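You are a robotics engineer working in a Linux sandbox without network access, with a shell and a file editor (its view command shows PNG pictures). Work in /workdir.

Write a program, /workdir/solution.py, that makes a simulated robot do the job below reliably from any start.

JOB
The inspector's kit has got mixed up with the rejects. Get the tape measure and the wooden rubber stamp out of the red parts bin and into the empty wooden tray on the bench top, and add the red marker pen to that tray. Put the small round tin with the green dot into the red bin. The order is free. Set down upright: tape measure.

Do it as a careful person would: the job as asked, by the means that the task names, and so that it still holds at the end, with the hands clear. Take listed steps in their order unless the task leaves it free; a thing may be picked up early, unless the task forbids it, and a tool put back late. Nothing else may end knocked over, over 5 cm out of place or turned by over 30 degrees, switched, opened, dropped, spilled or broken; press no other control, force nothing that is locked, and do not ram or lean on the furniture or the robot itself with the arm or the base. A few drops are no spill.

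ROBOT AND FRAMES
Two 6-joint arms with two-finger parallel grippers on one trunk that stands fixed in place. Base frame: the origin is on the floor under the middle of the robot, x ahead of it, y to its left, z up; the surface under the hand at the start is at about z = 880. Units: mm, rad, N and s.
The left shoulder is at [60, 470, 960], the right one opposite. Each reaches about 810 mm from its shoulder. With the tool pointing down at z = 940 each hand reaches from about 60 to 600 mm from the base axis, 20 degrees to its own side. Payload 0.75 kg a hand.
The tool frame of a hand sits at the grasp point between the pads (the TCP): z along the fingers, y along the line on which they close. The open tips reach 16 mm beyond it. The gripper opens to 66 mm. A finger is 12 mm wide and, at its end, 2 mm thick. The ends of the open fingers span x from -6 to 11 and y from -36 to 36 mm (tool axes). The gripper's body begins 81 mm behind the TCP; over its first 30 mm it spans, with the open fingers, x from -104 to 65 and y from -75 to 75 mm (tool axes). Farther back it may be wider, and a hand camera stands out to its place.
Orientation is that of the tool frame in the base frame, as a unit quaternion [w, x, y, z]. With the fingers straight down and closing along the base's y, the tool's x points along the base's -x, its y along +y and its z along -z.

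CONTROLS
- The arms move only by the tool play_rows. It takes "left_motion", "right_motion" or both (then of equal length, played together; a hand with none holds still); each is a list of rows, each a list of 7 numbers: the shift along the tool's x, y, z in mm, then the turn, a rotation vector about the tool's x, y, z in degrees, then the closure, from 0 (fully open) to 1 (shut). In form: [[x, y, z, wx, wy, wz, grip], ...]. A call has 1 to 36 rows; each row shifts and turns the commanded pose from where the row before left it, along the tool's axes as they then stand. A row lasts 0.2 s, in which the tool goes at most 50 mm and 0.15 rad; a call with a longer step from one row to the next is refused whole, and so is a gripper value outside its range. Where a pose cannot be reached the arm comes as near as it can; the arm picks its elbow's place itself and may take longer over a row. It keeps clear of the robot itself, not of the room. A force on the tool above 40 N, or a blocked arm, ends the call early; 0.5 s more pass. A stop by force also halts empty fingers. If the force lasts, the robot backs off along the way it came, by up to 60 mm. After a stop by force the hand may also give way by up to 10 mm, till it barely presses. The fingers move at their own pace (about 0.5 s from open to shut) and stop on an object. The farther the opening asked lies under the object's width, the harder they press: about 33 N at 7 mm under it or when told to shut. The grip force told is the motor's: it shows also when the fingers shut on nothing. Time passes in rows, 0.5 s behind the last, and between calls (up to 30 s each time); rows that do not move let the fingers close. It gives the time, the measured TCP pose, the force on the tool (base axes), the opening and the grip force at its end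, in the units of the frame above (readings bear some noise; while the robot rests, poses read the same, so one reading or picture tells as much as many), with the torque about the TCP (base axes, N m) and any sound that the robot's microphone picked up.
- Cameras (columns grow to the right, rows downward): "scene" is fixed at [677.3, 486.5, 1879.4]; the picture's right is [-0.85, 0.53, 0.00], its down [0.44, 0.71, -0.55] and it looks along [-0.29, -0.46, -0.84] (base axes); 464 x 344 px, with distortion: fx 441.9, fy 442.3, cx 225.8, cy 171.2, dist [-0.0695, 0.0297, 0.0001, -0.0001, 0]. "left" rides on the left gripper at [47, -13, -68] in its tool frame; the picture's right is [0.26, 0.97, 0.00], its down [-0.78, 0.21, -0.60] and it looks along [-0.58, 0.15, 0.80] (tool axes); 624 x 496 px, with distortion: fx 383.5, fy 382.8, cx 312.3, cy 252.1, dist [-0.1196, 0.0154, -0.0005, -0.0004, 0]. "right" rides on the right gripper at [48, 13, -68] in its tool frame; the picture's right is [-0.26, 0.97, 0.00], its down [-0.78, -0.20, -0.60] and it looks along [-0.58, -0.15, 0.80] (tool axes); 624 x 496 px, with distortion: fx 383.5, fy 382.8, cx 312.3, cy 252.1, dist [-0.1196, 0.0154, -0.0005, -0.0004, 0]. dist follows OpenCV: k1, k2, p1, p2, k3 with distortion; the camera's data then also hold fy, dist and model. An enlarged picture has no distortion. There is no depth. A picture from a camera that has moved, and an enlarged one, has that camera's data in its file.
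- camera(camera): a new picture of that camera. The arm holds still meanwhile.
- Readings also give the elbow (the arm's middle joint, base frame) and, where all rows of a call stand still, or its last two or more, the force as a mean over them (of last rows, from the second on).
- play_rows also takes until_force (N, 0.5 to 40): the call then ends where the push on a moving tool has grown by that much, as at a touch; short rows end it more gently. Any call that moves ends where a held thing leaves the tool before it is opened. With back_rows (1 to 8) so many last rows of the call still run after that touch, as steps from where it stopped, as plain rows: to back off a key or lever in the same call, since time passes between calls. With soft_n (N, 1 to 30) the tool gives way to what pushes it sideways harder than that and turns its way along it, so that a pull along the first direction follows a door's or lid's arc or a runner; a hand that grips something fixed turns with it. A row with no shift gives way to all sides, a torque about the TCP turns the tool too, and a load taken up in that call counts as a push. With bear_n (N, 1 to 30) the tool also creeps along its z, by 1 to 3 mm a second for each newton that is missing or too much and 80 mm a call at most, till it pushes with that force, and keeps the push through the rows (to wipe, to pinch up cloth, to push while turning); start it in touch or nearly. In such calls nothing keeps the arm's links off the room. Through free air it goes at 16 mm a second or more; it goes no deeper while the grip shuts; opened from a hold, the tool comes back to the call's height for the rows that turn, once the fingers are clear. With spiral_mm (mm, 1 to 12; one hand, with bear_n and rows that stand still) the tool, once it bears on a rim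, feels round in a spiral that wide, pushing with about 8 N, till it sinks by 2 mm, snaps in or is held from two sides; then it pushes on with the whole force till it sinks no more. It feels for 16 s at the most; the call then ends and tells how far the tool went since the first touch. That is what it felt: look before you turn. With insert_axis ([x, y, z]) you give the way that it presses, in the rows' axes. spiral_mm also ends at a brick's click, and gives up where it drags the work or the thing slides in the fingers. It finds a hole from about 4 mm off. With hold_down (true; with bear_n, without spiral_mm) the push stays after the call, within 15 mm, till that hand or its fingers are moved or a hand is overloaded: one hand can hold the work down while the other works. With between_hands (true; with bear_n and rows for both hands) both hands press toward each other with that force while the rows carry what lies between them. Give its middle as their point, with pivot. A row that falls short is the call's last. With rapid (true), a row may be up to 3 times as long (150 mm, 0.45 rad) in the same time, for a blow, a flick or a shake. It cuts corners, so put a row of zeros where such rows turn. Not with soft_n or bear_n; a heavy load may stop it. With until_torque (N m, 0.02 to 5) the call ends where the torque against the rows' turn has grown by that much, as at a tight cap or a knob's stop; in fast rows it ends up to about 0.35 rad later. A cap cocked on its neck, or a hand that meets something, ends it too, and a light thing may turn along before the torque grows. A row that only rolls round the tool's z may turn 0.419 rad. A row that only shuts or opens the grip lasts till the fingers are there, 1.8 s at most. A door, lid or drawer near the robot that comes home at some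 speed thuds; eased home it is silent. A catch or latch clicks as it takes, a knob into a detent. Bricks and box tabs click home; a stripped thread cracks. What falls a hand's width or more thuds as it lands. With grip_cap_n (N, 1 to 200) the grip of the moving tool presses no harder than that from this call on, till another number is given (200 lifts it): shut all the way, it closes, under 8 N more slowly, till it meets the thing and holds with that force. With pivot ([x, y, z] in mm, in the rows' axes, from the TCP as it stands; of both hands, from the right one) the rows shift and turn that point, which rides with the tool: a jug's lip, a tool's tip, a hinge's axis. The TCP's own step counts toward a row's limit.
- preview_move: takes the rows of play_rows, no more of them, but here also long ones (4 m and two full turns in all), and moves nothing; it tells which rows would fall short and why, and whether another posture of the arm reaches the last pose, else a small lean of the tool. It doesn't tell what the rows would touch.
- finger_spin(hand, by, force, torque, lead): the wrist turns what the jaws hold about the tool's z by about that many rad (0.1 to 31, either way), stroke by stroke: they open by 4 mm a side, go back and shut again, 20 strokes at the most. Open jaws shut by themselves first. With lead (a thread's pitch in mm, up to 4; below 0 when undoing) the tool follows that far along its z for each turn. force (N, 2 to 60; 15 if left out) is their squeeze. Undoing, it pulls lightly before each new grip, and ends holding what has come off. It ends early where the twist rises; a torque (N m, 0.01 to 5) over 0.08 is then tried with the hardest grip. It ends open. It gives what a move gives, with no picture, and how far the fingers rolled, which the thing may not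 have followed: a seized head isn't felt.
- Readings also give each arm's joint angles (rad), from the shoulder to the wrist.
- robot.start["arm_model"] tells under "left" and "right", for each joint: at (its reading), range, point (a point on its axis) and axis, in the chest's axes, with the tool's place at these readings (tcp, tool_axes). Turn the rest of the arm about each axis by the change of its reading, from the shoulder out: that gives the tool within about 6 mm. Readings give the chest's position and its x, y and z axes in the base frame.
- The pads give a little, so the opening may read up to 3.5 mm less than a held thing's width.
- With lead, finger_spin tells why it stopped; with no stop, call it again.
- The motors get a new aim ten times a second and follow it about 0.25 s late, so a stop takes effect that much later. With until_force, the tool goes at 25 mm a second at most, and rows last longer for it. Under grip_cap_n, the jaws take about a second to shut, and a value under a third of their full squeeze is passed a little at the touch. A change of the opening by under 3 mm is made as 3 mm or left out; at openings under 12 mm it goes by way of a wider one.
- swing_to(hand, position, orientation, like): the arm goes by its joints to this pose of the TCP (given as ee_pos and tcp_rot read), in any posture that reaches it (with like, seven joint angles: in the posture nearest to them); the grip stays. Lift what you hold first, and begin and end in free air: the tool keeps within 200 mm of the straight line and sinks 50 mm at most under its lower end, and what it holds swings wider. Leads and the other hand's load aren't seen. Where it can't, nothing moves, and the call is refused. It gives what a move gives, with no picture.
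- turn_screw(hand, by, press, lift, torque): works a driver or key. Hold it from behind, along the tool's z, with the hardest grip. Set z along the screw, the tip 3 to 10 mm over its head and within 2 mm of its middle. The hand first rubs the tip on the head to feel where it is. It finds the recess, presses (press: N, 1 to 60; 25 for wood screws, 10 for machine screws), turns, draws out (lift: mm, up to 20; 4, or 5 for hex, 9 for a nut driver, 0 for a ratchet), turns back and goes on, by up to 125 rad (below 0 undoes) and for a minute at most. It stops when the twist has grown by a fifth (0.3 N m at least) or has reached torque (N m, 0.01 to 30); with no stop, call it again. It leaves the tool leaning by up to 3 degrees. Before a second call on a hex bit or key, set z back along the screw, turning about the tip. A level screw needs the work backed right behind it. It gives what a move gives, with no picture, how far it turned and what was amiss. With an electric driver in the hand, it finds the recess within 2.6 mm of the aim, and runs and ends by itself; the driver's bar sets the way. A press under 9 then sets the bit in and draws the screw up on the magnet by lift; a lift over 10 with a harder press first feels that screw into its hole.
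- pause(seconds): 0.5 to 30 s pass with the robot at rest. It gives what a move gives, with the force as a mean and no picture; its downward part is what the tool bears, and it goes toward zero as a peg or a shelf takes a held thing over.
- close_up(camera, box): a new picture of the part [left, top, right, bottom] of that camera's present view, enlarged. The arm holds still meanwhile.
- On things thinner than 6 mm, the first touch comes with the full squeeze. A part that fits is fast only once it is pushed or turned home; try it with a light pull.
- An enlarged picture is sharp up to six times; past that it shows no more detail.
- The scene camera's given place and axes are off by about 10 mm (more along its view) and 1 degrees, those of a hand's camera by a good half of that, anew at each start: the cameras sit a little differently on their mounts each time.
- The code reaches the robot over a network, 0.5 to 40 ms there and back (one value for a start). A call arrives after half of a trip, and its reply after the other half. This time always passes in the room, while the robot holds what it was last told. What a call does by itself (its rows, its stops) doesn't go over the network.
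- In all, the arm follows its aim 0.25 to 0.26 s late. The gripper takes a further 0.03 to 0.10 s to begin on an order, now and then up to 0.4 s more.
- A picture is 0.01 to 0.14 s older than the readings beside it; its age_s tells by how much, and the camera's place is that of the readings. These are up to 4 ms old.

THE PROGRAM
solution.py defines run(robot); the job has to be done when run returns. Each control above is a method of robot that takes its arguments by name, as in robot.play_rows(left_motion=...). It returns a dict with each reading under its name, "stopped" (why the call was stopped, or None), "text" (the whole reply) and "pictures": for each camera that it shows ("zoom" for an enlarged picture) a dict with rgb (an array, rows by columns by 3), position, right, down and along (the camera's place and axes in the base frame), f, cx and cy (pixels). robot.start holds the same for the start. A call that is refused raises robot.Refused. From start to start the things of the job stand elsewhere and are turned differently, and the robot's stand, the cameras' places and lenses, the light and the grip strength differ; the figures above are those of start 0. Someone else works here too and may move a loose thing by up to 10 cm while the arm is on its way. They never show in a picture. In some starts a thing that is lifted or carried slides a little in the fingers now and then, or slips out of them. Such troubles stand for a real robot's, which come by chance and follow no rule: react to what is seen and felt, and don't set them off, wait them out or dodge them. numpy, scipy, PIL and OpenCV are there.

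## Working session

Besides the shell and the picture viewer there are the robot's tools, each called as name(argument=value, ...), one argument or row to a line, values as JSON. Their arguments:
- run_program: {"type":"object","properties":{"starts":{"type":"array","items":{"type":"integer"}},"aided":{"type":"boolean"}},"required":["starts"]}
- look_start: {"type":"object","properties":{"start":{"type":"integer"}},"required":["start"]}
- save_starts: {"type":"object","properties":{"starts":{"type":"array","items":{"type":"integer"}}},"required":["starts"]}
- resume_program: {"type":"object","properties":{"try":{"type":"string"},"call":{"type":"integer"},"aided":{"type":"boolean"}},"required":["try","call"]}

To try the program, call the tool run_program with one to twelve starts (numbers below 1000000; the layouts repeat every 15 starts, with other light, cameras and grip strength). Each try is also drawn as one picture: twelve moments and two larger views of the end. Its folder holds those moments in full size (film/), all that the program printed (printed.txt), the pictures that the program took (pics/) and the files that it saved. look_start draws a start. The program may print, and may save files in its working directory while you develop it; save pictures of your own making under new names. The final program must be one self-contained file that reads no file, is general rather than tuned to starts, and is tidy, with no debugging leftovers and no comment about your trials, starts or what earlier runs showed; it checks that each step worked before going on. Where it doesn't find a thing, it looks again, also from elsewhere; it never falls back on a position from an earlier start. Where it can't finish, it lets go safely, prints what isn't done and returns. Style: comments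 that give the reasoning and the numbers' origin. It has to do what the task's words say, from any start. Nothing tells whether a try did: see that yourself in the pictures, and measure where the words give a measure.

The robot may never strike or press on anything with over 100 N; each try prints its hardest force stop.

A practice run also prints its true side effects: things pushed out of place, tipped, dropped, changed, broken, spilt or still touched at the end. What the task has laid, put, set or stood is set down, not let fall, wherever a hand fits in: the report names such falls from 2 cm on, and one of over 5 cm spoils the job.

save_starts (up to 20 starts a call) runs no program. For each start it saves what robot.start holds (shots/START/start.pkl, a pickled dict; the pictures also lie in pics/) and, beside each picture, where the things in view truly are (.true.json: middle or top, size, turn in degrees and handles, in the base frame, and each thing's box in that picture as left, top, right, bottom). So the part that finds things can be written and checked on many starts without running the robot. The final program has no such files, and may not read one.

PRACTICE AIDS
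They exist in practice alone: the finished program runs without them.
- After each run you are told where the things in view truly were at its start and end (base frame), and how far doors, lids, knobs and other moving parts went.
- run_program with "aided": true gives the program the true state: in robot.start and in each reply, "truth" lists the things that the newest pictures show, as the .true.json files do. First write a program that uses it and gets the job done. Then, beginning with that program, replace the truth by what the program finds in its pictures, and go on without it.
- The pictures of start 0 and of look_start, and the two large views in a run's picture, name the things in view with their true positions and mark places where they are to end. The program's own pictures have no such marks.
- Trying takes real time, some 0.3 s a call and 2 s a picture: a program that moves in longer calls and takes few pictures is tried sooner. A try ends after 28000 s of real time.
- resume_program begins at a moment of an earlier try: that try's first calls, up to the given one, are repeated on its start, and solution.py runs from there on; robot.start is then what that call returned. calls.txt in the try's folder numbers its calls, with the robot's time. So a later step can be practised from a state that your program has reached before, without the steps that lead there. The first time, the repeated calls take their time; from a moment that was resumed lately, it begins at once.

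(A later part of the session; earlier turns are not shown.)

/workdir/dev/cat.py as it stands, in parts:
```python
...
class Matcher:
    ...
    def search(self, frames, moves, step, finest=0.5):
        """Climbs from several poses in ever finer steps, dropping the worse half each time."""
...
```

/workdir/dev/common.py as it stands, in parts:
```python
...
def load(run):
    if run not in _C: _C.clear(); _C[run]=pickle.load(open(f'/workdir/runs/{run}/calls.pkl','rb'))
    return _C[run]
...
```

```bash
cd /workdir; cat dev/trace.py dev/common.py dev/ov2.py dev/t10.py; ls runs | tail -30
```

```text
# ======================================================================= DEV ONLY
import pickle as _pk, time as _time, traceback as _tb, os as _os
_TN={'tape':'tape','stamp':'stamp','pen':'marker','tin':'desiccant','bin':'reject bin','tray':'empty wooden'}
_log=open('trace.txt','w'); _calls=[]; _state={'n':0,'truth':{},'pic':0}
np.set_printoptions(suppress=True,linewidth=220,precision=1)
def _say(*a): print(f"[{_state['n']}]",*a,file=_log,flush=True)
def _desc(t): return f"{t[:3,3].round(1)} yaw{(np.degrees(np.arctan2(t[1,1],t[0,1]))+90)%360-180:.0f} lean{-np.degrees(np.arcsin(t[2,0])):.0f} side{np.degrees(np.arcsin(t[2,1])):.0f}"
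def _inhand(t,r):
    for h,a in _state.get('arms',{}).items():
        if a.carrying and _TN[a.carrying.name] in t['name'] and h+'_ee_pos' in r:
            T=a.world.true_tool(h,told_pose(r,h))@inv(a.carrying.grasp); m=middle_of(a.carrying.name,T)
            return ['| held-model',(np.array(t['centre'])-m).round(),f"tilt {np.degrees(np.arccos(min(T[2,2],1))):.0f} gap {r[h+'_finger_gap']}"]
    return []
_wrapped_job=Job.__init__
def _jinit(s,r): _wrapped_job(s,r); _state['arms']=s.arms
Job.__init__=_jinit
class _Robot:
    def __init__(s,r): s.r=r; s.start=r.start; s.Refused=r.Refused; _calls.append(('start',None,r.start))
    def __getattr__(s,k):
        def f(**kw):
            _state['n']+=1; r=getattr(s.r,k)(**kw); _calls.append((k,kw,r))
            if r.get('stopped'): _say('STOPPED',r['stopped'][:110])
            for l in r['text'].split('\n'):
                if not any(l.startswith(p) for p in('time','left_','right_','chest','left joints','right joints','stops so far','stopped in')) and l.strip() and k!='camera': _say('TEXT',l[:200])
            if r.get('truth'):
                for t in r['truth']:
                    for n,key in _TN.items():
                        if key in t['name'] and 'centre' in t:
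                            v=(t['centre'],t['yaw'],t['tilt'],t['foot_top_z'][0])
                            if _state['truth'].get(n)!=v: _say('   TRUTH',n,*v,*_inhand(t,r))
                            _state['truth'][n]=v
            return r
        return f
def _wrap(cls,name,before=None,after=None):
    old=getattr(cls,name)
    def new(s,*a,**k):
        if before: before(s,*a,**k)
        try: r=old(s,*a,**k)
        except Setback as e:
            if not getattr(e,'told',0): _say('SETBACK',name,e); e.told=1
            raise
        if after: after(s,r,*a,**k)
        return r
    setattr(cls,name,new)
def _flush():
    if 'view' not in _state: return
    v,w,n=_state.pop('view'); im=((255*np.clip(v.rgb[:,:,::-1]/255.,0,1)**0.7).astype(np.uint8)*v.valid[...,None]).copy()
    for name,f in _state.get('poses',{}).items():
        for u in v.project(v.outline(bodies_of(name,f),4)[0]): cv2.circle(im,tuple(np.round(u).astype(int).tolist()),1,(0,255,0),-1)
    cv2.putText(im,f'{n} {v.hand}',(8,26),0,0.9,(0,255,255),2); _os.makedirs('ov',exist_ok=True); cv2.imwrite(f'ov/{n:04d}.jpg',im)
def _looked(s,v):
    _flush(); w=s.world; _state['view']=(v,w,_state['n']); _state['poses']=dict(w.poses); fit=getattr(w,'fit',np.zeros(1))
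    _say('look',s.hand,_desc(s.tool),f'gap {s.gap} n={len(fit)} med={np.median(abs(fit)) if len(fit) else 0:.2f}',*[f"{n} {w.poses[n][:2,3].round(1)} {np.degrees(yaw_of(w.poses[n])):.0f}" for n in LANDMARKS if n in w.poses])
    pk=[(_state['n'],s.hand,s.gap,_pk.dumps({**vars(w),'carrying':s.carrying and tuple(s.carrying),'truth':dict(_state['truth'])}))]; _calls.append(('world',pk,None))
def _sighted(s,r,v,name,*a,**k):
    if name in LANDMARKS: return
    f=s.poses.get(name); _state['poses']=dict(s.poses)
    if r: _say('   sight',name,middle_of(name,f).round(1),f'{np.degrees(yaw_of(f)):.0f} tilt {np.degrees(np.arccos(min(f[2,2],1))):.0f}',*(s.notes[-1][-2:] if s.notes else ()))
    elif f is None: _say('   missing',name)
    s.notes.clear()
_wrap(Arm,'look',after=_looked); _wrap(World,'sight',after=_sighted)
_wrap(Arm,'move',lambda s,*a,**k:_state.update(m=_state['n']),lambda s,r,g,*a,**k:_say('move',s.hand,_desc(g),'err',(s.tool[:3,3]-g[:3,3]).round(1),f"{np.degrees(angle_between(s.tool,g)):.1f}deg calls {_state['n']-_state['m']} gap {s.gap} F",np.round(s.readings[s.hand+'_contact_force'])))
_wrap(Arm,'set_opening',after=lambda s,r,o:_say('opening',s.hand,o,'->',s.gap,s.readings[s.hand+'_finger_force']))
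_wrap(Job,'pick',lambda s,m:_say('=== PICK',m.name,m.hand,f'cost {m.cost:.0f} spot',m.spot[:3,3])); _wrap(Job,'put',lambda s,m,*a:_say('=== PUT',m.name,m.hand))
_wrap(Arm,'touch_down',after=lambda s,r,g,*a:_say('touch',s.hand,'err',(s.tool[:3,3]-g[:3,3]).round(1),f"{np.degrees(angle_between(s.tool,g)):.1f}deg"))
_wrap(Job,'recover'); _wrap(Job,'inspect',lambda s:_say('=== INSPECT'))
_run=run
def run(robot):
    t=_time.time()
    try: _run(_Robot(robot))
    except Exception: _say(_tb.format_exc()); print(_tb.format_exc()[-600:])
    finally:
        _flush(); _say('end',round(_time.time()-t),'s'); _pk.dump(_calls,open('calls.pkl','wb'))
import sys, pickle, time, glob
sys.path.insert(0,'/workdir/dev')
src=''.join(open(f).read() for f in sorted(glob.glob('/workdir/src/*.py')))
open('/workdir/dev/cat.py','w').write(src)
from cat import *
def grid(ims,n,scale=1,path='/workdir/viz/a.png'):
    H=max(i.shape[0] for i in ims);W=max(i.shape[1] for i in ims)
    ims=[np.pad(i,((0,H-i.shape[0]),(0,W-i.shape[1]),(0,0))) for i in ims]; ims+=[np.zeros_like(ims[0])]*(-len(ims)%n)
    g=np.vstack([np.hstack(ims[k:k+n]) for k in range(0,len(ims),n)])
    cv2.imwrite(path,cv2.resize(g,None,fx=scale,fy=scale,interpolation=cv2.INTER_AREA))
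def bgr(v): return ((255*np.clip(v.rgb[:,:,::-1]/255.,0,1)**0.7).astype(np.uint8)*v.valid[...,None]).copy()
def draw(v,bodies,im=None,col=(0,255,0),spacing=3):
    if im is None: im=bgr(v)
    X,N=v.outline(bodies,spacing)
    for u in v.project(X): cv2.circle(im,tuple(np.round(u).astype(int)),0,col,-1)
    return im
def tr(r,name,key='centre'):
    for t in r['truth']:
        if name in t['name'] and key in t: return t
np.set_printoptions(suppress=True,linewidth=200,precision=2)
_C={}
def load(run):
    if run not in _C: _C.clear(); _C[run]=pickle.load(open(f'/workdir/runs/{run}/calls.pkl','rb'))
    return _C[run]
def looks(run): return [kw[0][0] for k,kw,r in load(run) if k=='world']
def replay(run,n):
    """world and view just after look n"""
    C=load(run)
    for i,(k,kw,r) in enumerate(C):
        if k=='world' and kw[0][0]==n:
            _,h,gap,st=kw[0]; w=World.__new__(World); w.__dict__=pickle.loads(st); w.notes=[]; reply=C[i-1][2]
            v=View(reply['pictures'][h],w.greys[h]); v.hand=h; v.gap=gap; v.camera=w.mounts[h]; v.free=v.valid&~v.mask(finger_corners(gap,-55),4); v.camera=w.camera(v); v.reply=reply
            return w,v
def ev_img(v,e):
    a=list(e.values()); a=(a+a)[:2]
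    return (np.dstack([a[1],a[0],a[0]])*v.free[...,None]*127+127).astype(np.uint8)
import sys,cv2,numpy as np,glob
ims=[]
for a in sys.argv[1:]:
    run,ns=a.split(':'); d=glob.glob(f'/workdir/runs/{run}')[0]
    ims+=[cv2.imread(f'{d}/ov/{int(n):04d}.jpg') for n in ns.split(',')]
n=min(len(ims),3 if len(ims)<=9 else 4)
ims+=[np.zeros_like(ims[0])]*(-len(ims)%n)
g=np.vstack([np.hstack(ims[k:k+n]) for k in range(0,len(ims),n)]); sc=min(1,1500/g.shape[1])
cv2.imwrite('/workdir/viz/a.png',cv2.resize(g,None,fx=sc,fy=sc,interpolation=cv2.INTER_AREA))
import sys; sys.path.insert(0,'dev')
from common import *
ims=[]
for run,n,name in [('010_start1',46,'stamp'),('010_start10',149,'tape'),('010_start10',166,'tin'),('010_start14',60,'stamp'),('010_start14',120,'stamp'),('010_start0',129,'tape')]:
    w,v=replay(run,n); e=evidence_for(v,name,w.poses,w.anchor)
    w.sight(v,name); print(run,n,name); [print('   ',x) for x in w.notes]
    ims.append(ev_img(v,e))
grid(ims,3,0.7)
002_start9
003_start9
004_start9
005_start9
006_start1
006_start13
006_start7
007_start12
007_start2
007_start8
008_start7
009_start7
010_start0
010_start1
010_start10
010_start14
010_start2
010_start3
011_start10
011_start21
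011_start3
012_start15
012_start16
012_start17
012_start18
012_start19
012_start20
012_start26
012_start29
```

```bash
cd /workdir; ls runs/012_start16; cat runs/012_start16/trace.txt | cut -c1-220 | head -150
```

```text
calls.pkl
calls.txt
film
film.png
ov
pics
printed.txt
solution.py
trace.txt
[1]    TRUTH tape [430.0, 120.0, 917.0] -90.0 1 884.0
[1]    TRUTH stamp [515.0, 120.0, 923.0] -90.0 0 884.0
[1]    TRUTH pen [409.0, -300.0, 889.0] 69.0 0 880.0
[1]    TRUTH tin [434.0, 305.0, 887.0] -132.0 0 880.0
[1]    TRUTH bin [470.0, 120.0, 942.0] -90.0 0 880.0
[2] move left [ 320.  430. 1150.] yaw-75 lean0 side0 err [ 0.2  0.3 -0.4] 0.1deg calls 1 gap 66.0 F [13. -1. 11.]
[3] look left [ 320.6  431.1 1149.6] yaw-75 lean-0 side0 gap 66.0 n=28 med=3.45 tray [ 282.3 -156.6] 12
[3]    missing pen
[3]    missing stamp
[3]    missing tape
[3]    missing tin
[5] move right [ 320. -450. 1150.] yaw75 lean0 side0 err [ 0.3 -0.9 -0.7] 0.1deg calls 1 gap 66.0 F [13.  2. 10.]
[6] look right [ 316.6 -456.6 1149.9] yaw78 lean-1 side-0 gap 66.0 n=202 med=0.43 bin [406.7 114.8] 1 tray [347.3 -93.3] 1
[6]    sight pen [ 377.6 -300.8  889. ] 74 tilt 0 0.82 [ 0.  -0.5  0.2]
[6]    missing stamp
[6]    missing tape
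[6]    missing tin
[7]    TRUTH tray [399.0, -90.0, 893.0] 89.0 0 880.0
[8] move left [ 326.7  134.8 1135. ] yaw0 lean0 side0 err [-0.3  0.4 -1.9] 0.1deg calls 1 gap 66.0 F [ 15. -20.  15.]
[9] look left [ 304.8  137.2 1137.9] yaw-4 lean-2 side2 gap 66.0 n=189 med=0.37 bin [442.6 119.3] -1 tray [372.4 -90.7] -2
[9]    sight stamp [490.9 118.6 923. ] 96 tilt 0 0.0 [0. 0. 0.]
[9]    sight tape [405.2 121.  917.5] -89 tilt 0 0.26 [-0.1  0.  -0. ]
[9]    missing tin
[10] move left [ 304.8  137.2 1150. ] yaw-4 lean-2 side2 err [0.1 0.2 0.3] 0.2deg calls 1 gap 66.0 F [-14.  17. -17.]
[12] move left [ 320.  430. 1150.] yaw-75 lean0 side0 err [ 0.5  0.3 -0.6] 0.3deg calls 1 gap 66.0 F [13. -0. 11.]
[14] move right [ 292.4 -110.7 1135. ] yaw0 lean0 side0 err [ 0.2  1.2 -3. ] 0.6deg calls 1 gap 66.0 F [13. 20. 13.]
[15] look right [ 283.  -102.6 1136.7] yaw-0 lean1 side1 gap 66.0 n=213 med=0.37 bin [453.7 126.5] 0 tray [389.4 -85.3] 0
[15]    missing tin
[16] move right [ 283.  -102.6 1150. ] yaw-0 lean1 side1 err [-0.4 -1.6  1.7] 0.5deg calls 1 gap 66.0 F [-12. -17. -15.]
[18] move right [ 320. -450. 1150.] yaw75 lean0 side0 err [-0.4 -0.9  0.3] 0.3deg calls 1 gap 66.0 F [13.  3.  7.]
[20] move left [ 330.  300. 1140.] yaw0 lean-10 side0 err [-0.3 -1.1  0.3] 0.3deg calls 1 gap 66.0 F [ 16. -10.  10.]
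[21] look left [ 329.9  299.  1140.3] yaw-0 lean-10 side0 gap 66.0 n=108 med=0.18 bin [462.5 120.5] 1 tray [389.6 -85.5] 0
[21]    sight tin [418.3 306.5 887. ] 11 tilt 0 1.0 [ 0.   0.9 -0. ]
[21] === PICK pen right cost 1 spot [ 389.6 -109.5  889. ]
[22] move left [ 329.9  299.  1150. ] yaw-0 lean-10 side0 err [-0.9  0.3 -1.1] 0.3deg calls 1 gap 66.0 F [-14.   7. -13.]
[24] move left [ 320.  430. 1150.] yaw-75 lean0 side0 err [0.7 0.7 0.3] 0.3deg calls 1 gap 66.0 F [14. -1. 10.]
[26] move right [ 379.6 -294.1  954. ] yaw74 lean0 side0 err [-0.8 -0.7  0.9] 0.3deg calls 1 gap 66.0 F [0. 0. 5.]
[27] look right [ 380.  -295.3  953.6] yaw73 lean-1 side0 gap 66.0 n=181 med=0.67 bin [463.9 118.2] -0 tray [392.7 -87.7] -1
[27]    sight pen [ 409.  -296.3  889. ] 69 tilt 0 0.01 [ 0.  -1.   0.2]
[27] SETBACK pick the marker pen lies otherwise than planned for
[27] === PICK pen right cost 1 spot [ 392.4 -111.7  889. ]
[29] move right [ 411.5 -289.8  954. ] yaw69 lean0 side0 err [ 0.2 -0.9 -0.2] 0.4deg calls 1 gap 66.0 F [-13.  -6.  -3.]
[30] look right [ 412.2 -290.7  953.6] yaw69 lean-0 side-0 gap 66.0 n=149 med=0.32 bin [464.6 118.4] -0 tray [394.  -87.8] -1
[30]    sight pen [ 409.6 -298.6  889. ] 70 tilt 0 0.6 [-0.   0.9  0.2]
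[33] move right [ 411.9 -292.   913. ] yaw70 lean0 side0 err [ 0.2 -1.1 -0.9] 0.2deg calls 3 gap 66.0 F [ 0. -0. -8.]
[35] move right [ 411.9 -292.   899. ] yaw70 lean0 side0 err [ 0.6  0.1 -0.4] 0.2deg calls 2 gap 66.0 F [-1. -1.  4.]
[36] look right [ 412.4 -292.2  898.9] yaw70 lean0 side-0 gap 66.0 n=91 med=0.38 bin [465.  118.3] -0 tray [394.8 -88.2] -1
[36]    sight pen [ 409.2 -298.7  889. ] 69 tilt 0 0.39 [-0.   0.9  0.2]
[37]    TRUTH pen [409.0, -300.0, 889.0] 69.0 2 880.0
[37] opening right 0 -> 15.8 25.6
[37] === PUT pen right
[38]    TRUTH pen [410.0, -300.0, 911.0] 69.0 2 901.0 | held-model [ 0. -1.  1.] tilt 1 gap 15.8
[38] move right [ 412.  -292.2  922.6] yaw70 lean-0 side-0 err [ 0.   0.1 -3.2] 0.8deg calls 1 gap 15.8 F [  3.   0. -10.]
[39] look right [ 412.1 -292.1  919.4] yaw70 lean-1 side0 gap 15.8 n=49 med=0.66 bin [465.2 118.3] -0 tray [395.2 -88.3] -1
[40]    TRUTH pen [411.0, -299.0, 950.0] 69.0 2 940.0 | held-model [ 1. -1.  1.] tilt 1 gap 15.8
[40] move right [ 412.1 -292.1  960. ] yaw70 lean-1 side0 err [ 0.7  0.3 -1.1] 0.1deg calls 1 gap 15.8 F [ 2. -0. -8.]
[41]    TRUTH pen [391.0, -113.0, 953.0] 178.0 1 942.0 | held-model [-2. -2. -1.] tilt 0 gap 15.5
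[42]    TRUTH pen [390.0, -113.0, 930.0] 179.0 1 920.0 | held-model [-2. -2. -1.] tilt 0 gap 15.5
[42] move right [ 385.4 -111.7  940. ] yaw179 lean0 side0 err [-0.5  0.2  1.2] 0.4deg calls 1 gap 15.5 F [-0.  2.  5.]
[43] look right [ 385.3 -114.4  941.8] yaw179 lean-0 side-0 gap 15.5 n=85 med=0.32 bin [468.2 119.6] -1 tray [397.4 -88.6] -1
[44]    TRUTH pen [392.0, -111.0, 922.0] 179.0 0 913.0 | held-model [-2.  2. -1.] tilt 0 gap 15.5
[44] move right [ 387.5 -111.9  934. ] yaw179 lean0 side0 err [-0.5 -1.1 -0.5] 0.3deg calls 1 gap 15.5 F [-12. -12.  -2.]
[45]    TRUTH pen [393.0, -110.0, 900.0] 178.0 0 890.0 | held-model [-2.  2. -1.] tilt 0 gap 15.5
[46]    TRUTH pen [394.0, -111.0, 898.0] 179.0 0 889.0 | held-model [-2.  1. -1.] tilt 0 gap 15.5
[47] touch right err [ 2.1 -0.2  1.3] 0.5deg
[48] look right [ 389.5 -112.1  909.5] yaw179 lean-0 side-0 gap 15.5 n=58 med=0.31 bin [468.3 119.7] -1 tray [397.9 -88.4] -1
[49] opening right 32.0 -> 31.6 0.2
[50] move right [ 388.  -111.6  969.6] yaw179 lean-0 side-0 err [-0.1 -0.3 -3.6] 0.4deg calls 1 gap 31.6 F [ 2.  1. -8.]
[51] opening right 66.0 -> 65.7 0.0
[52] look right [ 388.5 -111.9  965.2] yaw179 lean-0 side-0 gap 65.7 n=98 med=0.10 bin [468.7 120. ] -1 tray [398.3 -88.7] -1
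[52]    sight pen [ 395.6 -110.6  898.5] 179 tilt 0 0.61 [-0.   0.9  0.9]
[52] === PICK tape left cost 4 spot [338.7 -63.7 889. ]
[53] move right [ 388.5 -111.9 1150. ] yaw180 lean-7 side-7 err [-1.1  3.2  1.5] 0.4deg calls 1 gap 65.7 F [4. 5. 7.]
[55] move right [ 320. -450. 1150.] yaw75 lean0 side0 err [-1.4 -0.5  0.9] 0.2deg calls 1 gap 65.7 F [-10.  -2.  -9.]
[57] move left [431.5 116.5 997.6] yaw-88 lean-14 side1 err [-1.3 -1.5  0.6] 0.4deg calls 1 gap 66.0 F [-22.  24. -10.]
[58] look left [431.8 115.  999.3] yaw-89 lean-14 side1 gap 66.0 n=66 med=0.43 bin [466.7 121.8] -1 tray [397.3 -87.3] -1
[58]    sight tape [426.7 123.1 917.5] -90 tilt 0 1.0 [-0.1  0.9  1. ]
[59] move left [426.8 118.1 997.6] yaw-90 lean-15 side0 err [ 0.4 -0.1 -2. ] 0.2deg calls 1 gap 66.0 F [ 25. -28.   9.]
[60] look left [427.2 118.  995.4] yaw-90 lean-15 side-0 gap 66.0 n=35 med=0.21 bin [466.6 121.7] -1 tray [397.4 -87.3] -1
[60]    sight tape [426.7 122.5 917.5] -90 tilt 0 1.0 [-0.1  0.9  1. ]
[61] move left [426.7 117.6 956.6] yaw-90 lean-15 side0 err [0.9 0.8 0.8] 0.1deg calls 1 gap 66.0 F [ 19. -20.   3.]
[64] move left [426.7 117.6 942.6] yaw-90 lean-15 side0 err [-1.   0.4  0.4] 0.4deg calls 3 gap 66.0 F [-20.  21.  -6.]
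[65] look left [425.7 117.9 943. ] yaw-90 lean-15 side0 gap 66.0 n=0 med=0.00 bin [466.6 121.7] -1 tray [397.4 -87.3] -1
[65]    sight tape [426.7 124.  917.5] -89 tilt 0 1.0 [-0.2  0.9  1. ]
[66]    TRUTH tape [428.0, 120.0, 917.0] -90.0 1 884.0
[66] opening left 0 -> 31.6 26.3
[66] === PUT tape left
[67]    TRUTH tape [428.0, 120.0, 918.0] -89.0 1 884.0 | held-model [  1.  -2. -23.] tilt 0 gap 31.6
[67] move left [426.2 118.2 968.1] yaw-90 lean-15 side0 err [ 0.5 -0.9 -1.6] 0.3deg calls 1 gap 31.6 F [-22.  24.  -9.]
[68] look left [426.8 117.2 966.4] yaw-90 lean-15 side-0 gap 31.6 n=38 med=0.18 bin [466.5 121.8] -1 tray [397.3 -87.2] -1
[69] STOPPED stopped in row 6 (left hand): the held thing left the tool; the commanded pose is now the measured one
[69]    TRUTH tape [402.0, 116.0, 900.0] -112.0 90 884.0 | held-model [ -28.   -4. -116.] tilt 9 gap 0.0
[69] SETBACK move the tape measure slipped out of the fingers
[70] opening left 66.0 -> 66.0 0.0
[71] move left [ 427.4  117.3 1135. ] yaw-88 lean1 side16 err [-0.4  1.7 -1.2] 0.3deg calls 1 gap 66.0 F [-0.  0. -8.]
[73] move left [ 353.8  135.7 1135. ] yaw0 lean0 side0 err [-0.7  0.  -0.1] 0.2deg calls 1 gap 66.0 F [ 10. -13.   6.]
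[74] look left [ 351.4  134.3 1134.4] yaw0 lean-0 side-0 gap 66.0 n=224 med=0.73 bin [466.  123.1] -0 tray [396.7 -86.8] -1
[74]    sight stamp [508.3 123.4 923. ] 94 tilt 0 1.0 [0.  0.5 0.5]
[74]    missing tape
[74]    sight tin [425.8 310.  887. ] 11 tilt 0 1.0 [ 0.  1. -0.]
[75] move left [ 351.4  134.3 1150. ] yaw0 lean-0 side-0 err [-0.   0.6  0.8] 0.1deg calls 1 gap 66.0 F [-18.  18. -19.]
[77] move left [ 320.  430. 1150.] yaw-75 lean0 side0 err [-0.1  0.5 -0.1] 0.4deg calls 1 gap 66.0 F [13. -0.  9.]
[78] look left [ 318.7  430.7 1149. ] yaw-75 lean0 side-0 gap 66.0 n=155 med=1.19 bin [467.  111.7] 1 tray [396.3 -86.2] -1
[78]    sight pen [ 395.  -135.7  898. ] -177 tilt 0 0.37 [-0.1  0.1  0.2]
[78]    missing tape
[78]    sight tin [426.8 300.  887. ] 11 tilt 0 1.0 [ 0.   0.9 -0. ]
[80] move right [ 320. -450. 1150.] yaw75 lean0 side0 err [ 0.5  0.4 -0.9] 0.2deg calls 1 gap 65.7 F [ 4. -1.  8.]
[81] look right [ 320.9 -449.5 1149.2] yaw75 lean0 side-0 gap 65.7 n=199 med=0.38 bin [463.9 115. ] 1 tray [396.1 -86. ] -1
[81]    sight pen [ 390.9 -108.7  898. ] 179 tilt 0 1.0 [-0.   0.9  0.9]
[81]    missing tape
[83] move left [ 383.9  135.  1135. ] yaw-0 lean1 side-1 err [0.  0.  2.6] 0.6deg calls 1 gap 66.0 F [-1. -0.  4.]
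[84] look left [ 384.5  135.1 1137.3] yaw-0 lean1 side-1 gap 66.0 n=208 med=0.28 bin [460.2 124.5] -0 tray [396.4 -86.2] -1
[84]    sight stamp [509.  124.6 923. ] 93 tilt 0 1.0 [0.  0.6 0.6]
[84]    missing tape
[84]    sight tin [425.8 311.  887. ] 11 tilt 0 1.0 [ 0.   0.9 -0. ]
[85] move left [ 384.5  135.1 1150. ] yaw-0 lean4 side-4 err [-0.1  0.8 -3.9] 0.5deg calls 1 gap 66.0 F [ 20. -22.  19.]
[87] move left [ 320.  430. 1150.] yaw-75 lean0 side0 err [ 0.2 -0.1  0.7] 0.3deg calls 1 gap 66.0 F [13. -1. 10.]
[89] move right [ 316.4 -106.2 1135. ] yaw0 lean0 side0 err [-1.5  1.  -4.2] 0.5deg calls 1 gap 65.7 F [15. 22. 14.]
[90] look right [ 314.2 -104.7 1130.9] yaw0 lean-0 side-0 gap 65.7 n=160 med=0.29 bin [461.3 124.4] 0 tray [395.  -86.3] -1
[90]    sight pen [ 391.3 -108.   898. ] 179 tilt 0 1.0 [-0.   0.9  0.9]
[90]    missing tape
[91] move right [ 314.2 -104.7 1150. ] yaw0 lean-0 side-0 err [-0.7 -1.1  4.8] 0.5deg calls 1 gap 65.7 F [-15. -19. -17.]
[93] move right [ 320. -450. 1150.] yaw75 lean0 side0 err [-1.2  0.2  0.5] 0.4deg calls 1 gap 65.7 F [-10.  -1. -10.]
[95] move left [ 330.  300. 1140.] yaw0 lean-10 side0 err [-0.2 -0.7  2.6] 0.2deg calls 1 gap 66.0 F [14. -8. 11.]
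[96] look left [ 329.6  299.4 1142.2] yaw-0 lean-10 side0 gap 66.0 n=111 med=3.30 bin [461.4 123.6] -0 tray [395.  -86.5] -1
[96]    sight tape [389.5 125.1 917.5] 65 tilt 0 0.08 [-0.1  0.6  0. ]
[96]    sight tin [422.3 307.5 887. ] 11 tilt 0 1.0 [ 0.   0.9 -0. ]
[96] === PICK stamp left cost 3 spot [380.5 -54.3 889. ]
[98] move left [ 502.7  123.4 1006. ] yaw-177 lean-20 side0 err [-0.6 -2.2  1.3] 0.4deg calls 1 gap 66.0 F [ 5. -4.  6.]
[99] look left [ 502.   120.8 1008.5] yaw-177 lean-21 side0 gap 66.0 n=69 med=0.50 bin [461.6 123.9] -0 tray [395.4 -86.6] -1
[99]    sight stamp [510.4 124.  923. ] 89 tilt 0 1.0 [-0.1  1.   0.5]
[101] move left [502.9 124.1 965. ] yaw179 lean-20 side0 err [ 0.8  0.3 -0. ] 0.3deg calls 2 gap 66.0 F [-1.  3. -9.]
[103] move left [502.9 124.1 951. ] yaw179 lean-20 side0 err [-0.6 -0.4  1.2] 0.2deg calls 2 gap 66.0 F [ 3. -4.  7.]
[104] look left [502.3 123.7 952.2] yaw179 lean-20 side-0 gap 66.0 n=0 med=0.00 bin [461.6 123.9] -0 tray [395.4 -86.6] -1
[104]    sight stamp [510.4 124.  923. ] 91 tilt 0 1.0 [-0.3  0.9  0.3]
[105]    TRUTH stamp [515.0, 119.0, 923.0] -90.0 0 884.0
[105] opening left 0 -> 26.7 25.8
[105] === PUT stamp left
[106]    TRUTH stamp [514.0, 119.0, 943.0] -90.0 1 903.0 | held-model [ 5. -4. -1.] tilt 0 gap 26.7
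[106] move left [502.4 123.5 976.3] yaw179 lean-20 side-0 err [-0.4 -0.2 -4.7] 0.6deg calls 1 gap 26.7 F [ -1.   2. -10.]
[107] look left [502.  123.3 971.6] yaw179 lean-20 side-0 gap 26.7 n=0 med=0.00 bin [461.6 123.9] -0 tray [395.4 -86.6] -1
[108]    TRUTH stamp [516.0, 120.0, 1058.0] -87.0 4 1017.0 | held-model [  5.  -2. -24.] tilt 5 gap 26.4
[108] move left [ 502.   123.3 1108. ] yaw179 lean-24 side3 err [-0.3  0.3  1.5] 0.4deg calls 1 gap 26.4 F [-22.  20. -16.]
[109]    TRUTH stamp [432.0, -31.0, 1059.0] 119.0 35 1007.0 | held-model [ 14. -12. -19.] tilt 34 gap 26.4
[110]    TRUTH stamp [392.0, -71.0, 1057.0] -175.0 17 1012.0 | held-model [  7. -10. -23.] tilt 15 gap 26.4
[111]    TRUTH stamp [387.0, -58.0, 938.0] -176.0 2 898.0 | held-model [  5.  -5. -25.] tilt 0 gap 26.4
[112]    TRUTH stamp [386.0, -59.0, 936.0] -176.0 2 895.0 | held-model [  5.  -5. -24.] tilt 0 gap 26.4
[112] move left [380.7 -46.8 988. ] yaw89 lean-20 side0 err [0.3 0.3 0.2] 0.2deg calls 2 gap 26.4 F [-20.  27.  -9.]
[113] look left [380.7 -47.  988.1] yaw89 lean-20 side-0 gap 26.4 n=75 med=0.45 bin [463.  124.1] -0 tray [395.8 -87.2] -1
[114]    TRUTH stamp [386.0, -60.0, 931.0] -176.0 2 891.0 | held-model [  5.  -5. -25.] tilt 0 gap 26.4
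```

```bash
cd /workdir; for s in 15 16 17 18 19 20 26 29; do echo "== $s"; grep -E "held-model" runs/012_start$s/trace.txt | awk '{print}' | sed -E 's/ +/ /g' | python3 -c "
import sys,re
prev=None
for l in sys.stdin:
    m=re.search(r'\[(\d+)\] TRUTH (\w+) (\[.*?\]) (\S+) (\S+) (\S+) \| held-model \[(.*?)\] tilt (\S+) gap (\S+)',l)
    v=[float(x) for x in m.group(7).split()]
    if prev is None or prev[0]!=m.group(2) or max(abs(a-b) for a,b in zip(v,prev[1]))>4: print('  ',m.group(1),m.group(2),m.group(3),'tilt',m.group(5),'vs',m.group(8),'off',v,'gap',m.group(9)); prev=(m.group(2),v)
"; grep -E "STOPPED|SETBACK" runs/012_start$s/trace.txt | cut -c1-120; tail -1 runs/012_start$s/trace.txt; done
```

```text
== 15
   28 pen [451.0, -427.0, 913.0] tilt 1 vs 1 off [-3.0, 3.0, 1.0] gap 15.7
   75 stamp [465.0, 71.0, 945.0] tilt 0 vs 1 off [-3.0, -0.0, 1.0] gap 26.6
   107 tape [379.0, 71.0, 938.0] tilt 0 vs 1 off [-4.0, 1.0, 1.0] gap 31.7
   171 tape [291.0, -77.0, 934.0] tilt 1 vs 1 off [-3.0, -6.0, 1.0] gap 31.7
   174 tape [458.0, -72.0, 1038.0] tilt 5 vs 5 off [-9.0, -1.0, -0.0] gap 31.7
   202 tin [294.0, 278.0, 907.0] tilt 0 vs 1 off [-3.0, -1.0, -1.0] gap 50.6
[51] SETBACK pick the rubber stamp is not where it was
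[83] STOPPED stopped in row 2 (left hand): the force on the tool passed its limit at 40 N (the readings are from after t
[84] STOPPED stopped in row 2 (left hand): the force on the tool passed its limit at 40 N (the readings are from after t
[110] STOPPED stopped in row 2 (left hand): the force on the tool passed its limit at 40 N (the readings are from after 
[117] STOPPED stopped in row 3 (left hand): the force on the tool passed its limit at 40 N (the readings are from after 
[120] STOPPED stopped in row 4 (left hand): the force on the tool passed its limit at 40 N (the readings are from after 
[121] STOPPED stopped in row 4 (left hand): the force on the tool passed its limit at 40 N (the readings are from after 
[140] SETBACK pick the tape measure is not where it was
[154] SETBACK pick the tape measure is not where it was
[231] end 542 s
== 16
   38 pen [410.0, -300.0, 911.0] tilt 2 vs 1 off [0.0, -1.0, 1.0] gap 15.8
   67 tape [428.0, 120.0, 918.0] tilt 1 vs 0 off [1.0, -2.0, -23.0] gap 31.6
   69 tape [402.0, 116.0, 900.0] tilt 90 vs 9 off [-28.0, -4.0, -116.0] gap 0.0
   106 stamp [514.0, 119.0, 943.0] tilt 1 vs 0 off [5.0, -4.0, -1.0] gap 26.7
   108 stamp [516.0, 120.0, 1058.0] tilt 4 vs 5 off [5.0, -2.0, -24.0] gap 26.4
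   109 stamp [432.0, -31.0, 1059.0] tilt 35 vs 34 off [14.0, -12.0, -19.0] gap 26.4
   110 stamp [392.0, -71.0, 1057.0] tilt 17 vs 15 off [7.0, -10.0, -23.0] gap 26.4
   111 stamp [387.0, -58.0, 938.0] tilt 2 vs 0 off [5.0, -5.0, -25.0] gap 26.4
   117 stamp [387.0, -62.0, 928.0] tilt 2 vs 3 off [3.0, -3.0, -20.0] gap 26.4
   120 stamp [386.0, -62.0, 928.0] tilt 1 vs 3 off [3.0, -2.0, -15.0] gap 26.4
   139 tin [432.0, 305.0, 909.0] tilt 1 vs 1 off [8.0, -6.0, 0.0] gap 50.2
   142 tin [480.0, 103.0, 1046.0] tilt 4 vs 5 off [-0.0, -4.0, -1.0] gap 49.6
[27] SETBACK pick the marker pen lies otherwise than planned for
[69] STOPPED stopped in row 6 (left hand): the held thing left the tool; the commanded pose is now the measured one
[69] SETBACK move the tape measure slipped out of the fingers
[158] SETBACK pick the tape measure is not where it was
[174] end 397 s
== 17
   28 pen [303.0, -328.0, 911.0] tilt 2 vs 1 off [8.0, -1.0, 1.0] gap 15.8
   57 tape [377.0, 123.0, 933.0] tilt 1 vs 1 off [3.0, 2.0, -0.0] gap 31.7
   92 stamp [464.0, 122.0, 941.0] tilt 1 vs 1 off [1.0, 1.0, 0.0] gap 26.6
   127 tin [327.0, 371.0, 908.0] tilt 1 vs 0 off [1.0, 1.0, -0.0] gap 50.8
[66] STOPPED stopped in row 2 (left hand): the force on the tool passed its limit at 40 N (the readings are from after t
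[67] STOPPED stopped in row 2 (left hand): the force on the tool passed its limit at 40 N (the readings are from after t
[98] STOPPED stopped in row 2 (left hand): the force on the tool passed its limit at 40 N (the readings are from after t
[105] STOPPED stopped in row 2 (left hand): the force on the tool passed its limit at 40 N (the readings are from after 
[155] end 333 s
== 18
   31 pen [496.0, -313.0, 909.0] tilt 0 vs 1 off [6.0, -0.0, -0.0] gap 15.5
   61 stamp [465.0, 71.0, 944.0] tilt 1 vs 1 off [6.0, 1.0, 1.0] gap 26.5
   107 tape [379.0, 70.0, 938.0] tilt 1 vs 0 off [6.0, -3.0, -2.0] gap 31.5
   114 tape [436.0, -94.0, 953.0] tilt 3 vs 1 off [5.0, 0.0, -8.0] gap 31.5
   148 tin [327.0, 206.0, 907.0] tilt 0 vs 0 off [1.0, 0.0, -1.0] gap 49.1
[74] STOPPED stopped in row 2 (left hand): the force on the tool passed its limit at 40 N (the readings are from after t
[84] STOPPED stopped in row 2 (left hand): the force on the tool passed its limit at 40 N (the readings are from after t
[87] STOPPED stopped in row 3 (left hand): the force on the tool passed its limit at 40 N (the readings are from after t
[109] STOPPED stopped in row 3 (right hand): the force on the tool passed its limit at 40 N (the readings are from after
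[110] STOPPED stopped in row 3 (right hand): the force on the tool passed its limit at 40 N (the readings are from after
[137] SETBACK pick the tin is not between the fingers
[181] end 384 s
== 19
   44 pen [352.0, -414.0, 912.0] tilt 21 vs 0 off [-1.0, 1.0, 1.0] gap 15.7
   70 stamp [465.0, 72.0, 943.0] tilt 0 vs 1 off [-5.0, 3.0, 2.0] gap 26.7
   103 tape [380.0, 70.0, 940.0] tilt 1 vs 0 off [-4.0, 5.0, 0.0] gap 31.6
   131 tin [341.0, 317.0, 910.0] tilt 0 vs 1 off [-7.0, 1.0, 0.0] gap 49.1
[27] SETBACK pick the fingers missed the marker pen
[158] end 373 s
== 20
   32 pen [493.0, -294.0, 907.0] tilt 4 vs 1 off [3.0, 1.0, -1.0] gap 15.4
   38 pen [420.0, -80.0, 927.0] tilt 6 vs 0 off [2.0, -1.0, 4.0] gap 15.4
   61 tape [428.0, 120.0, 934.0] tilt 0 vs 1 off [2.0, 2.0, 1.0] gap 31.7
   87 stamp [515.0, 120.0, 944.0] tilt 0 vs 0 off [2.0, -2.0, 1.0] gap 26.4
   112 tin [374.0, 390.0, 910.0] tilt 0 vs 0 off [3.0, -2.0, -0.0] gap 50.2
[140] end 323 s
== 26
   30 pen [456.0, -426.0, 912.0] tilt 1 vs 0 off [6.0, 1.0, 1.0] gap 15.7
   33 pen [371.0, -211.0, 955.0] tilt 1 vs 1 off [2.0, -4.0, 2.0] gap 15.7
   57 tape [379.0, 69.0, 940.0] tilt 1 vs 0 off [4.0, 0.0, -1.0] gap 31.6
   85 stamp [465.0, 71.0, 938.0] tilt 1 vs 1 off [3.0, 0.0, -2.0] gap 26.7
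   123 tin [443.0, 283.0, 905.0] tilt 1 vs 0 off [2.0, 2.0, -1.0] gap 50.5
[91] STOPPED stopped in row 2 (left hand): the force on the tool passed its limit at 40 N (the readings are from after t
[93] STOPPED stopped in row 2 (left hand): the force on the tool passed its limit at 40 N (the readings are from after t
[97] STOPPED stopped in row 3 (left hand): the force on the tool passed its limit at 40 N (the readings are from after t
[98] STOPPED stopped in row 4 (left hand): the force on the tool passed its limit at 40 N (the readings are from after t
[99] STOPPED stopped in row 2 (left hand): the force on the tool passed its limit at 40 N (the readings are from after t
[154] end 329 s
== 29
   37 pen [314.0, -381.0, 911.0] tilt 3 vs 1 off [-2.0, 1.0, 0.0] gap 15.7
   64 tape [379.0, 68.0, 936.0] tilt 1 vs 0 off [-0.0, -1.0, 5.0] gap 31.7
   96 stamp [463.0, 70.0, 946.0] tilt 0 vs 1 off [-2.0, -3.0, 1.0] gap 26.6
   157 tin [342.0, 363.0, 909.0] tilt 0 vs 0 off [-2.0, -2.0, -0.0] gap 49.3
[118] SETBACK pick the rubber stamp is not where it was
[125] SETBACK pick the rubber stamp is not where it was
[132] SETBACK pick the rubber stamp is not where it was
[139] SETBACK pick the rubber stamp is not where it was
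[146] SETBACK pick the rubber stamp is not where it was
[186] end 435 s
```

```bash
cd /workdir; python3 dev/ov2.py 012_start16:65,68,74,104,107,113; cat runs/012_start16/calls.txt | sed -n 64,72p | cut -c1-600
```

```text
64 114.2 s play_rows
65 114.2 s camera
66 115.9 s play_rows
67 117.5 s play_rows
68 117.5 s camera
69 120.0 s play_rows
70 121.4 s play_rows
71 123.6 s play_rows
72 127.6 s play_rows
```

View /workdir/viz/a.png

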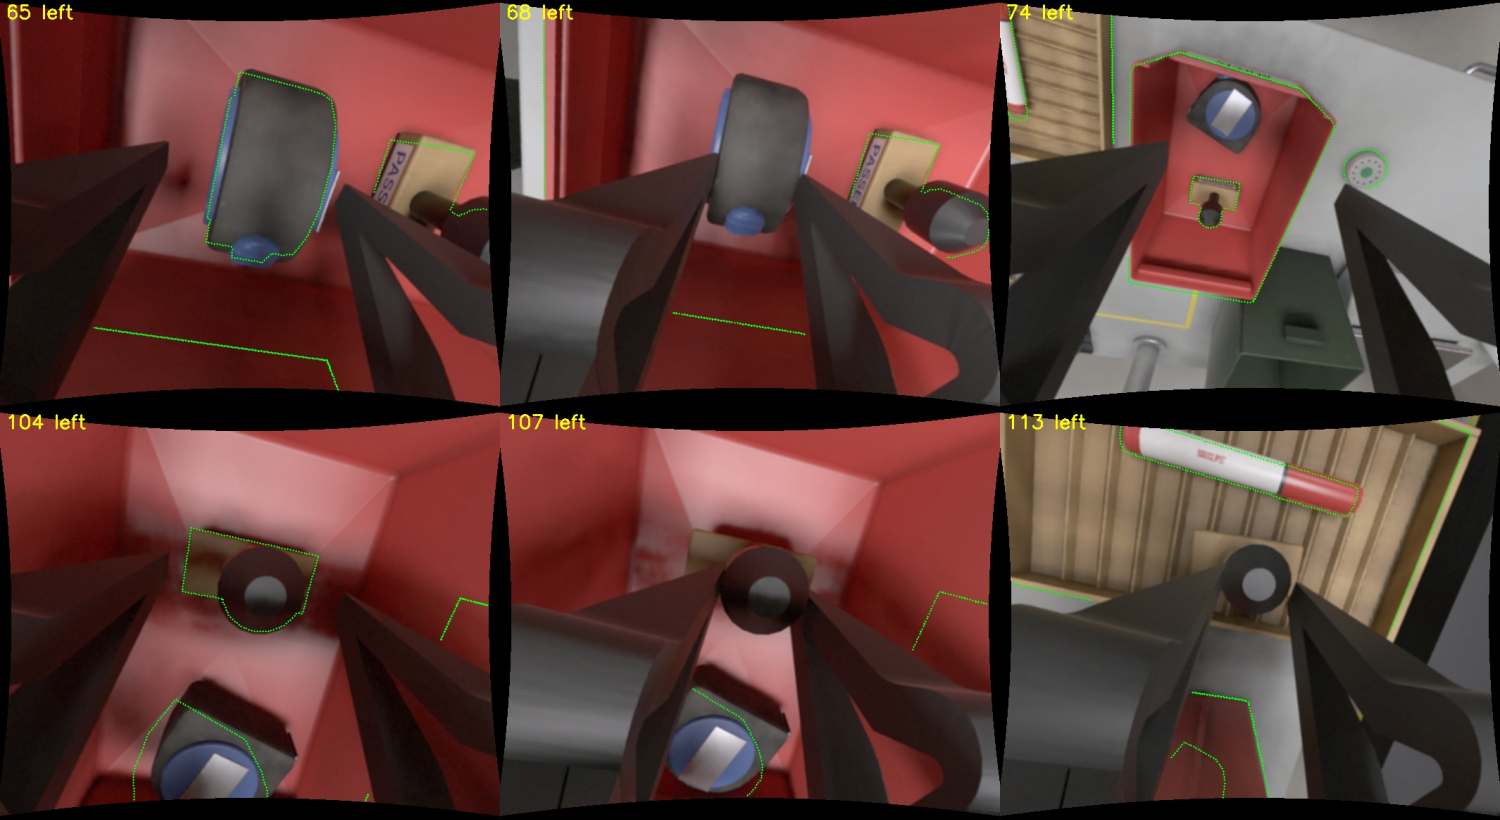

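```bash
cd /workdir; python3 dev/ov2.py 012_start29:112,118,125 012_start15:51,140,154 012_start18:137 012_start19:23,26; sed -n '/=== PUT stamp/,$p' runs/012_start29/trace.txt | grep -v "move \|held-model" | cut -c1-170 | head -30; grep -B14 -A3 "missed the marker" runs/012_start19/trace.txt | cut -c1-170; grep -B12 "not between" runs/012_start18/trace.txt | cut -c1-170; ls runs/012_start29/ov runs/012_start19/ov | tr '\n' ' '
```

```text
[95] === PUT stamp left
[97] look left [457.4  73.7 972.8] yaw177 lean-19 side-0 gap 26.6 n=0 med=0.00 bin [420.8  72.6] 0 tray [ 379.5 -186.4] -158
[102] look left [310.6 -72.6 979.5] yaw165 lean-20 side0 gap 26.6 n=106 med=0.13 bin [421.3  72.9] 0 tray [ 379.9 -187.5] -158
[106] touch left err [-1.1 -1.   0.5] 0.5deg
[107] look left [307.9 -71.8 947.5] yaw165 lean-20 side0 gap 26.6 n=137 med=0.10 bin [421.3  72.8] 0 tray [ 379.9 -187.8] -158
[108] opening left 42.6 -> 42.6 0.1
[110] opening left 66.0 -> 65.9 0.2
[111] look left [ 309.5  -69.3 1006. ] yaw165 lean-22 side2 gap 65.9 n=121 med=0.18 bin [421.4  72.7] 0 tray [ 379.9 -187.7] -158
[111]    sight tape [ 328.3 -185.2  922.7] 21 tilt 0 1.0 [-0.1  0.6  0.2]
[111]    sight stamp [315.5 -73.4 919.2] 78 tilt 0 1.0 [-0.   0.6  0.8]
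[111] === PICK stamp right cost 0 spot [ 412.5 -148.4  889. ]
[118] look right [ 318.2  -69.  1003.3] yaw78 lean-0 side-0 gap 65.6 n=249 med=0.29 bin [421.1  71.9] 0 tray [ 380.4 -187.5] -158
[118]    missing stamp
[118] SETBACK pick the rubber stamp is not where it was
[122] look right [ 259.2  -93.8 1135.4] yaw-0 lean0 side0 gap 65.6 n=320 med=0.20 bin [420.8  71.9] 0 tray [ 380.1 -187.3] -158
[122]    sight pen [ 392.  -209.6  897.9] 22 tilt 0 0.93 [-0.1  0.8  0.8]
[122]    sight stamp [319.1 -74.8 919. ] 77 tilt 0 0.0 [0. 0. 0.]
[122]    sight tape [ 330.5 -183.1  922.7] 24 tilt 0 0.88 [-0.2  0.7  0.5]
[122] === PICK stamp right cost 0 spot [ 412.8 -148.2  889. ]
[125] look right [ 319.7  -71.6 1003.1] yaw78 lean0 side-0 gap 65.6 n=238 med=0.18 bin [420.9  71.9] 0 tray [ 380.2 -187.3] -158
[125]    missing stamp
[125] SETBACK pick the rubber stamp is not where it was
[129] look right [ 259.4  -95.1 1133.5] yaw-0 lean-0 side0 gap 65.6 n=323 med=0.20 bin [420.7  71.7] 0 tray [ 380.  -187.4] -158
[129]    sight pen [ 391.9 -210.2  897.9] 22 tilt 0 0.96 [-0.1  0.9  0.8]
[129]    sight stamp [319.1 -75.  919. ] 77 tilt 0 0.0 [0. 0. 0.]
[129]    sight tape [ 330.3 -183.1  922.7] 24 tilt 0 0.89 [-0.2  0.7  0.5]
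[129] === PICK stamp right cost 0 spot [ 412.7 -148.3  889. ]
[132] look right [ 322.   -71.3 1005.4] yaw77 lean0 side-0 gap 65.6 n=242 med=0.20 bin [420.7  71.7] 0 tray [ 379.9 -187.3] -158
[132]    missing stamp
[132] SETBACK pick the rubber stamp is not where it was
[17]    sight tape [382.9  65.6 917.5] -97 tilt 0 0.66 [-0.   0.8  0.3]
[18] opening left 66.0 -> 65.9 0.0
[19] opening right 66.0 -> 65.9 0.1
[19] === PICK pen right cost 1 spot [ 415.  -136.9  889. ]
[22] move right [ 435.3 -425.2  954. ] yaw-43 lean0 side0 err [ 0.5  1.1 -0.1] 0.2deg calls 2 gap 65.9 F [1. 0. 5.]
[23] look right [ 435.7 -424.2  953.9] yaw-43 lean0 side-0 gap 65.9 n=0 med=0.00 bin [420.   67.3] -0 tray [ 411.  -113.2] -171
[23]    sight pen [ 433.  -423.5  889. ] 137 tilt 0 0.5 [-0.   1.   0.2]
[24]    TRUTH pen [353.0, -413.0, 889.0] 140.0 0 880.0
[24] move right [ 433.8 -424.2  913. ] yaw-43 lean0 side0 err [-0.6 -0.9  0.1] 0.4deg calls 1 gap 65.9 F [4. 0. 5.]
[25]    TRUTH pen [354.0, -412.0, 889.0] 138.0 19 877.0
[25] move right [ 433.8 -424.2  899. ] yaw-43 lean0 side0 err [0.9 0.2 0.4] 0.3deg calls 1 gap 65.9 F [ 4. -0.  7.]
[26] look right [ 434.6 -424.   899.4] yaw-43 lean0 side0 gap 65.9 n=0 med=0.00 bin [420.   67.3] -0 tray [ 411.  -113.2] -171
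[27]    TRUTH pen [354.0, -412.0, 889.0] 138.0 18 877.0
[27] opening right 0 -> 0.0 22.5
[27] SETBACK pick the fingers missed the marker pen
[28] opening right 66.0 -> 65.6 0.0
[29]    TRUTH pen [353.0, -412.0, 889.0] 137.0 18 877.0
[29] move right [ 433.7 -424.  1135. ] yaw-43 lean0 side0 err [ 0.5 -2.1 -2.5] 0.5deg calls 1 gap 65.6 F [-17.  -1. -13.]
[127] move right [ 320. -450. 1150.] yaw75 lean0 side0 err [ 0.   0.6 -0. ] 0.2deg calls 1 gap 65.5 F [12.  1. 10.]
[130] move left [297.6 304.7 954.2] yaw-42 lean15 side0 err [-0.4  0.2 -1.4] 0.1deg calls 2 gap 65.9 F [ 2. -3. -6.]
[131] look left [297.2 305.4 952.5] yaw-42 lean15 side-0 gap 65.9 n=97 med=0.10 bin [415.5  71.9] 0 tray [ 416.3 -128.7] 0
[131]    sight tin [300.8 303.4 887. ] 3 tilt 0 1.0 [ 0.  1. -0.]
[132] move left [301.6 302.7 954.2] yaw-42 lean15 side0 err [-0.2  1.1 -0.8] 0.2deg calls 1 gap 65.9 F [-11.   5.  -5.]
[133] look left [301.4 303.8 953.3] yaw-42 lean15 side0 gap 65.9 n=95 med=0.18 bin [415.4  71.8] 0 tray [ 416.2 -128.7] 0
[133]    sight tin [300.3 302.9 887. ] 3 tilt 0 1.0 [ 0.  1. -0.]
[134]    TRUTH tin [329.0, 205.0, 887.0] -60.0 0 880.0
[135] move left [301.1 302.2 913.2] yaw-42 lean15 side0 err [-0.6 -0.4  0.2] 0.1deg calls 2 gap 65.9 F [ 2. -2.  8.]
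[136] move left [301.1 302.2 899.2] yaw-42 lean15 side0 err [0.7 0.3 0.2] 0.5deg calls 1 gap 65.9 F [ 1. -1.  8.]
[137] look left [301.8 302.6 899.7] yaw-42 lean15 side0 gap 65.9 n=85 med=0.14 bin [415.7  71.8] 0 tray [ 416.4 -128.8] 0
[137]    sight tin [328. 202. 887.] 2 tilt 0 1.0 [ 0.  1. -0.]
[137] SETBACK pick the tin is not between the fingers
runs/012_start19/ov: 0005.jpg 0008.jpg 0011.jpg 0017.jpg 0023.jpg 0026.jpg 0032.jpg 0035.jpg 0039.jpg 0042.jpg 0045.jpg 0049.jpg 0055.jpg 0059.jpg 0065.jpg 0068.jpg 0071.jpg 0076.jpg 0082.jpg 0086.jpg 0096.jpg 0098.jpg 0101.jpg 0104.jpg 0110.jpg 0116.jpg 0120.jpg 0126.jpg 0129.jpg 0132.jpg 0136.jpg 0141.jpg 0145.jpg 0149.jpg 0155.jpg  runs/012_start29/ov: 0005.jpg 0008.jpg 0011.jpg 0017.jpg 0023.jpg 0032.jpg 0035.jpg 0038.jpg 0042.jpg 0048.jpg 0052.jpg 0057.jpg 0062.jpg 0065.jpg 0070.jpg 0077.jpg 0081.jpg 0089.jpg 0094.jpg 0097.jpg 0102.jpg 0107.jpg 0111.jpg 0118.jpg 0122.jpg 0125.jpg 0129.jpg 0132.jpg 0136.jpg 0139.jpg 0143.jpg 0146.jpg 0152.jpg 0155.jpg 0158.jpg 0162.jpg 0169.jpg 0173.jpg 0177.jpg 0183.jpg [ WARN:0@0.008] global loadsave.cpp:275 findDecoder imread_('/workdir/runs/012_start29/ov/0112.jpg'): can't open/read file: check file path/integrity
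Traceback (most recent call last):
  File "/workdir/dev/ov2.py", line 8, in <module>
    g=np.vstack([np.hstack(ims[k:k+n]) for k in range(0,len(ims),n)]); sc=min(1,1500/g.shape[1])
                 ~~~~~~~~~^^^^^^^^^^^^
ValueError: all the input arrays must have same number of dimensions, but the array at index 0 has 1 dimension(s) and the array at index 1 has 3 dimension(s)
```

```bash
cd /workdir; python3 dev/ov2.py 012_start29:111,118,122 012_start15:51,140,154 012_start18:137 012_start19:23,26; python3 -c "
import json,glob
f=sorted(glob.glob('shots/*/pics/*scene.true.json'))[0]
for t in json.load(open(f)): print(t)
" | cut -c1-330
```

```text
time_s
things
```

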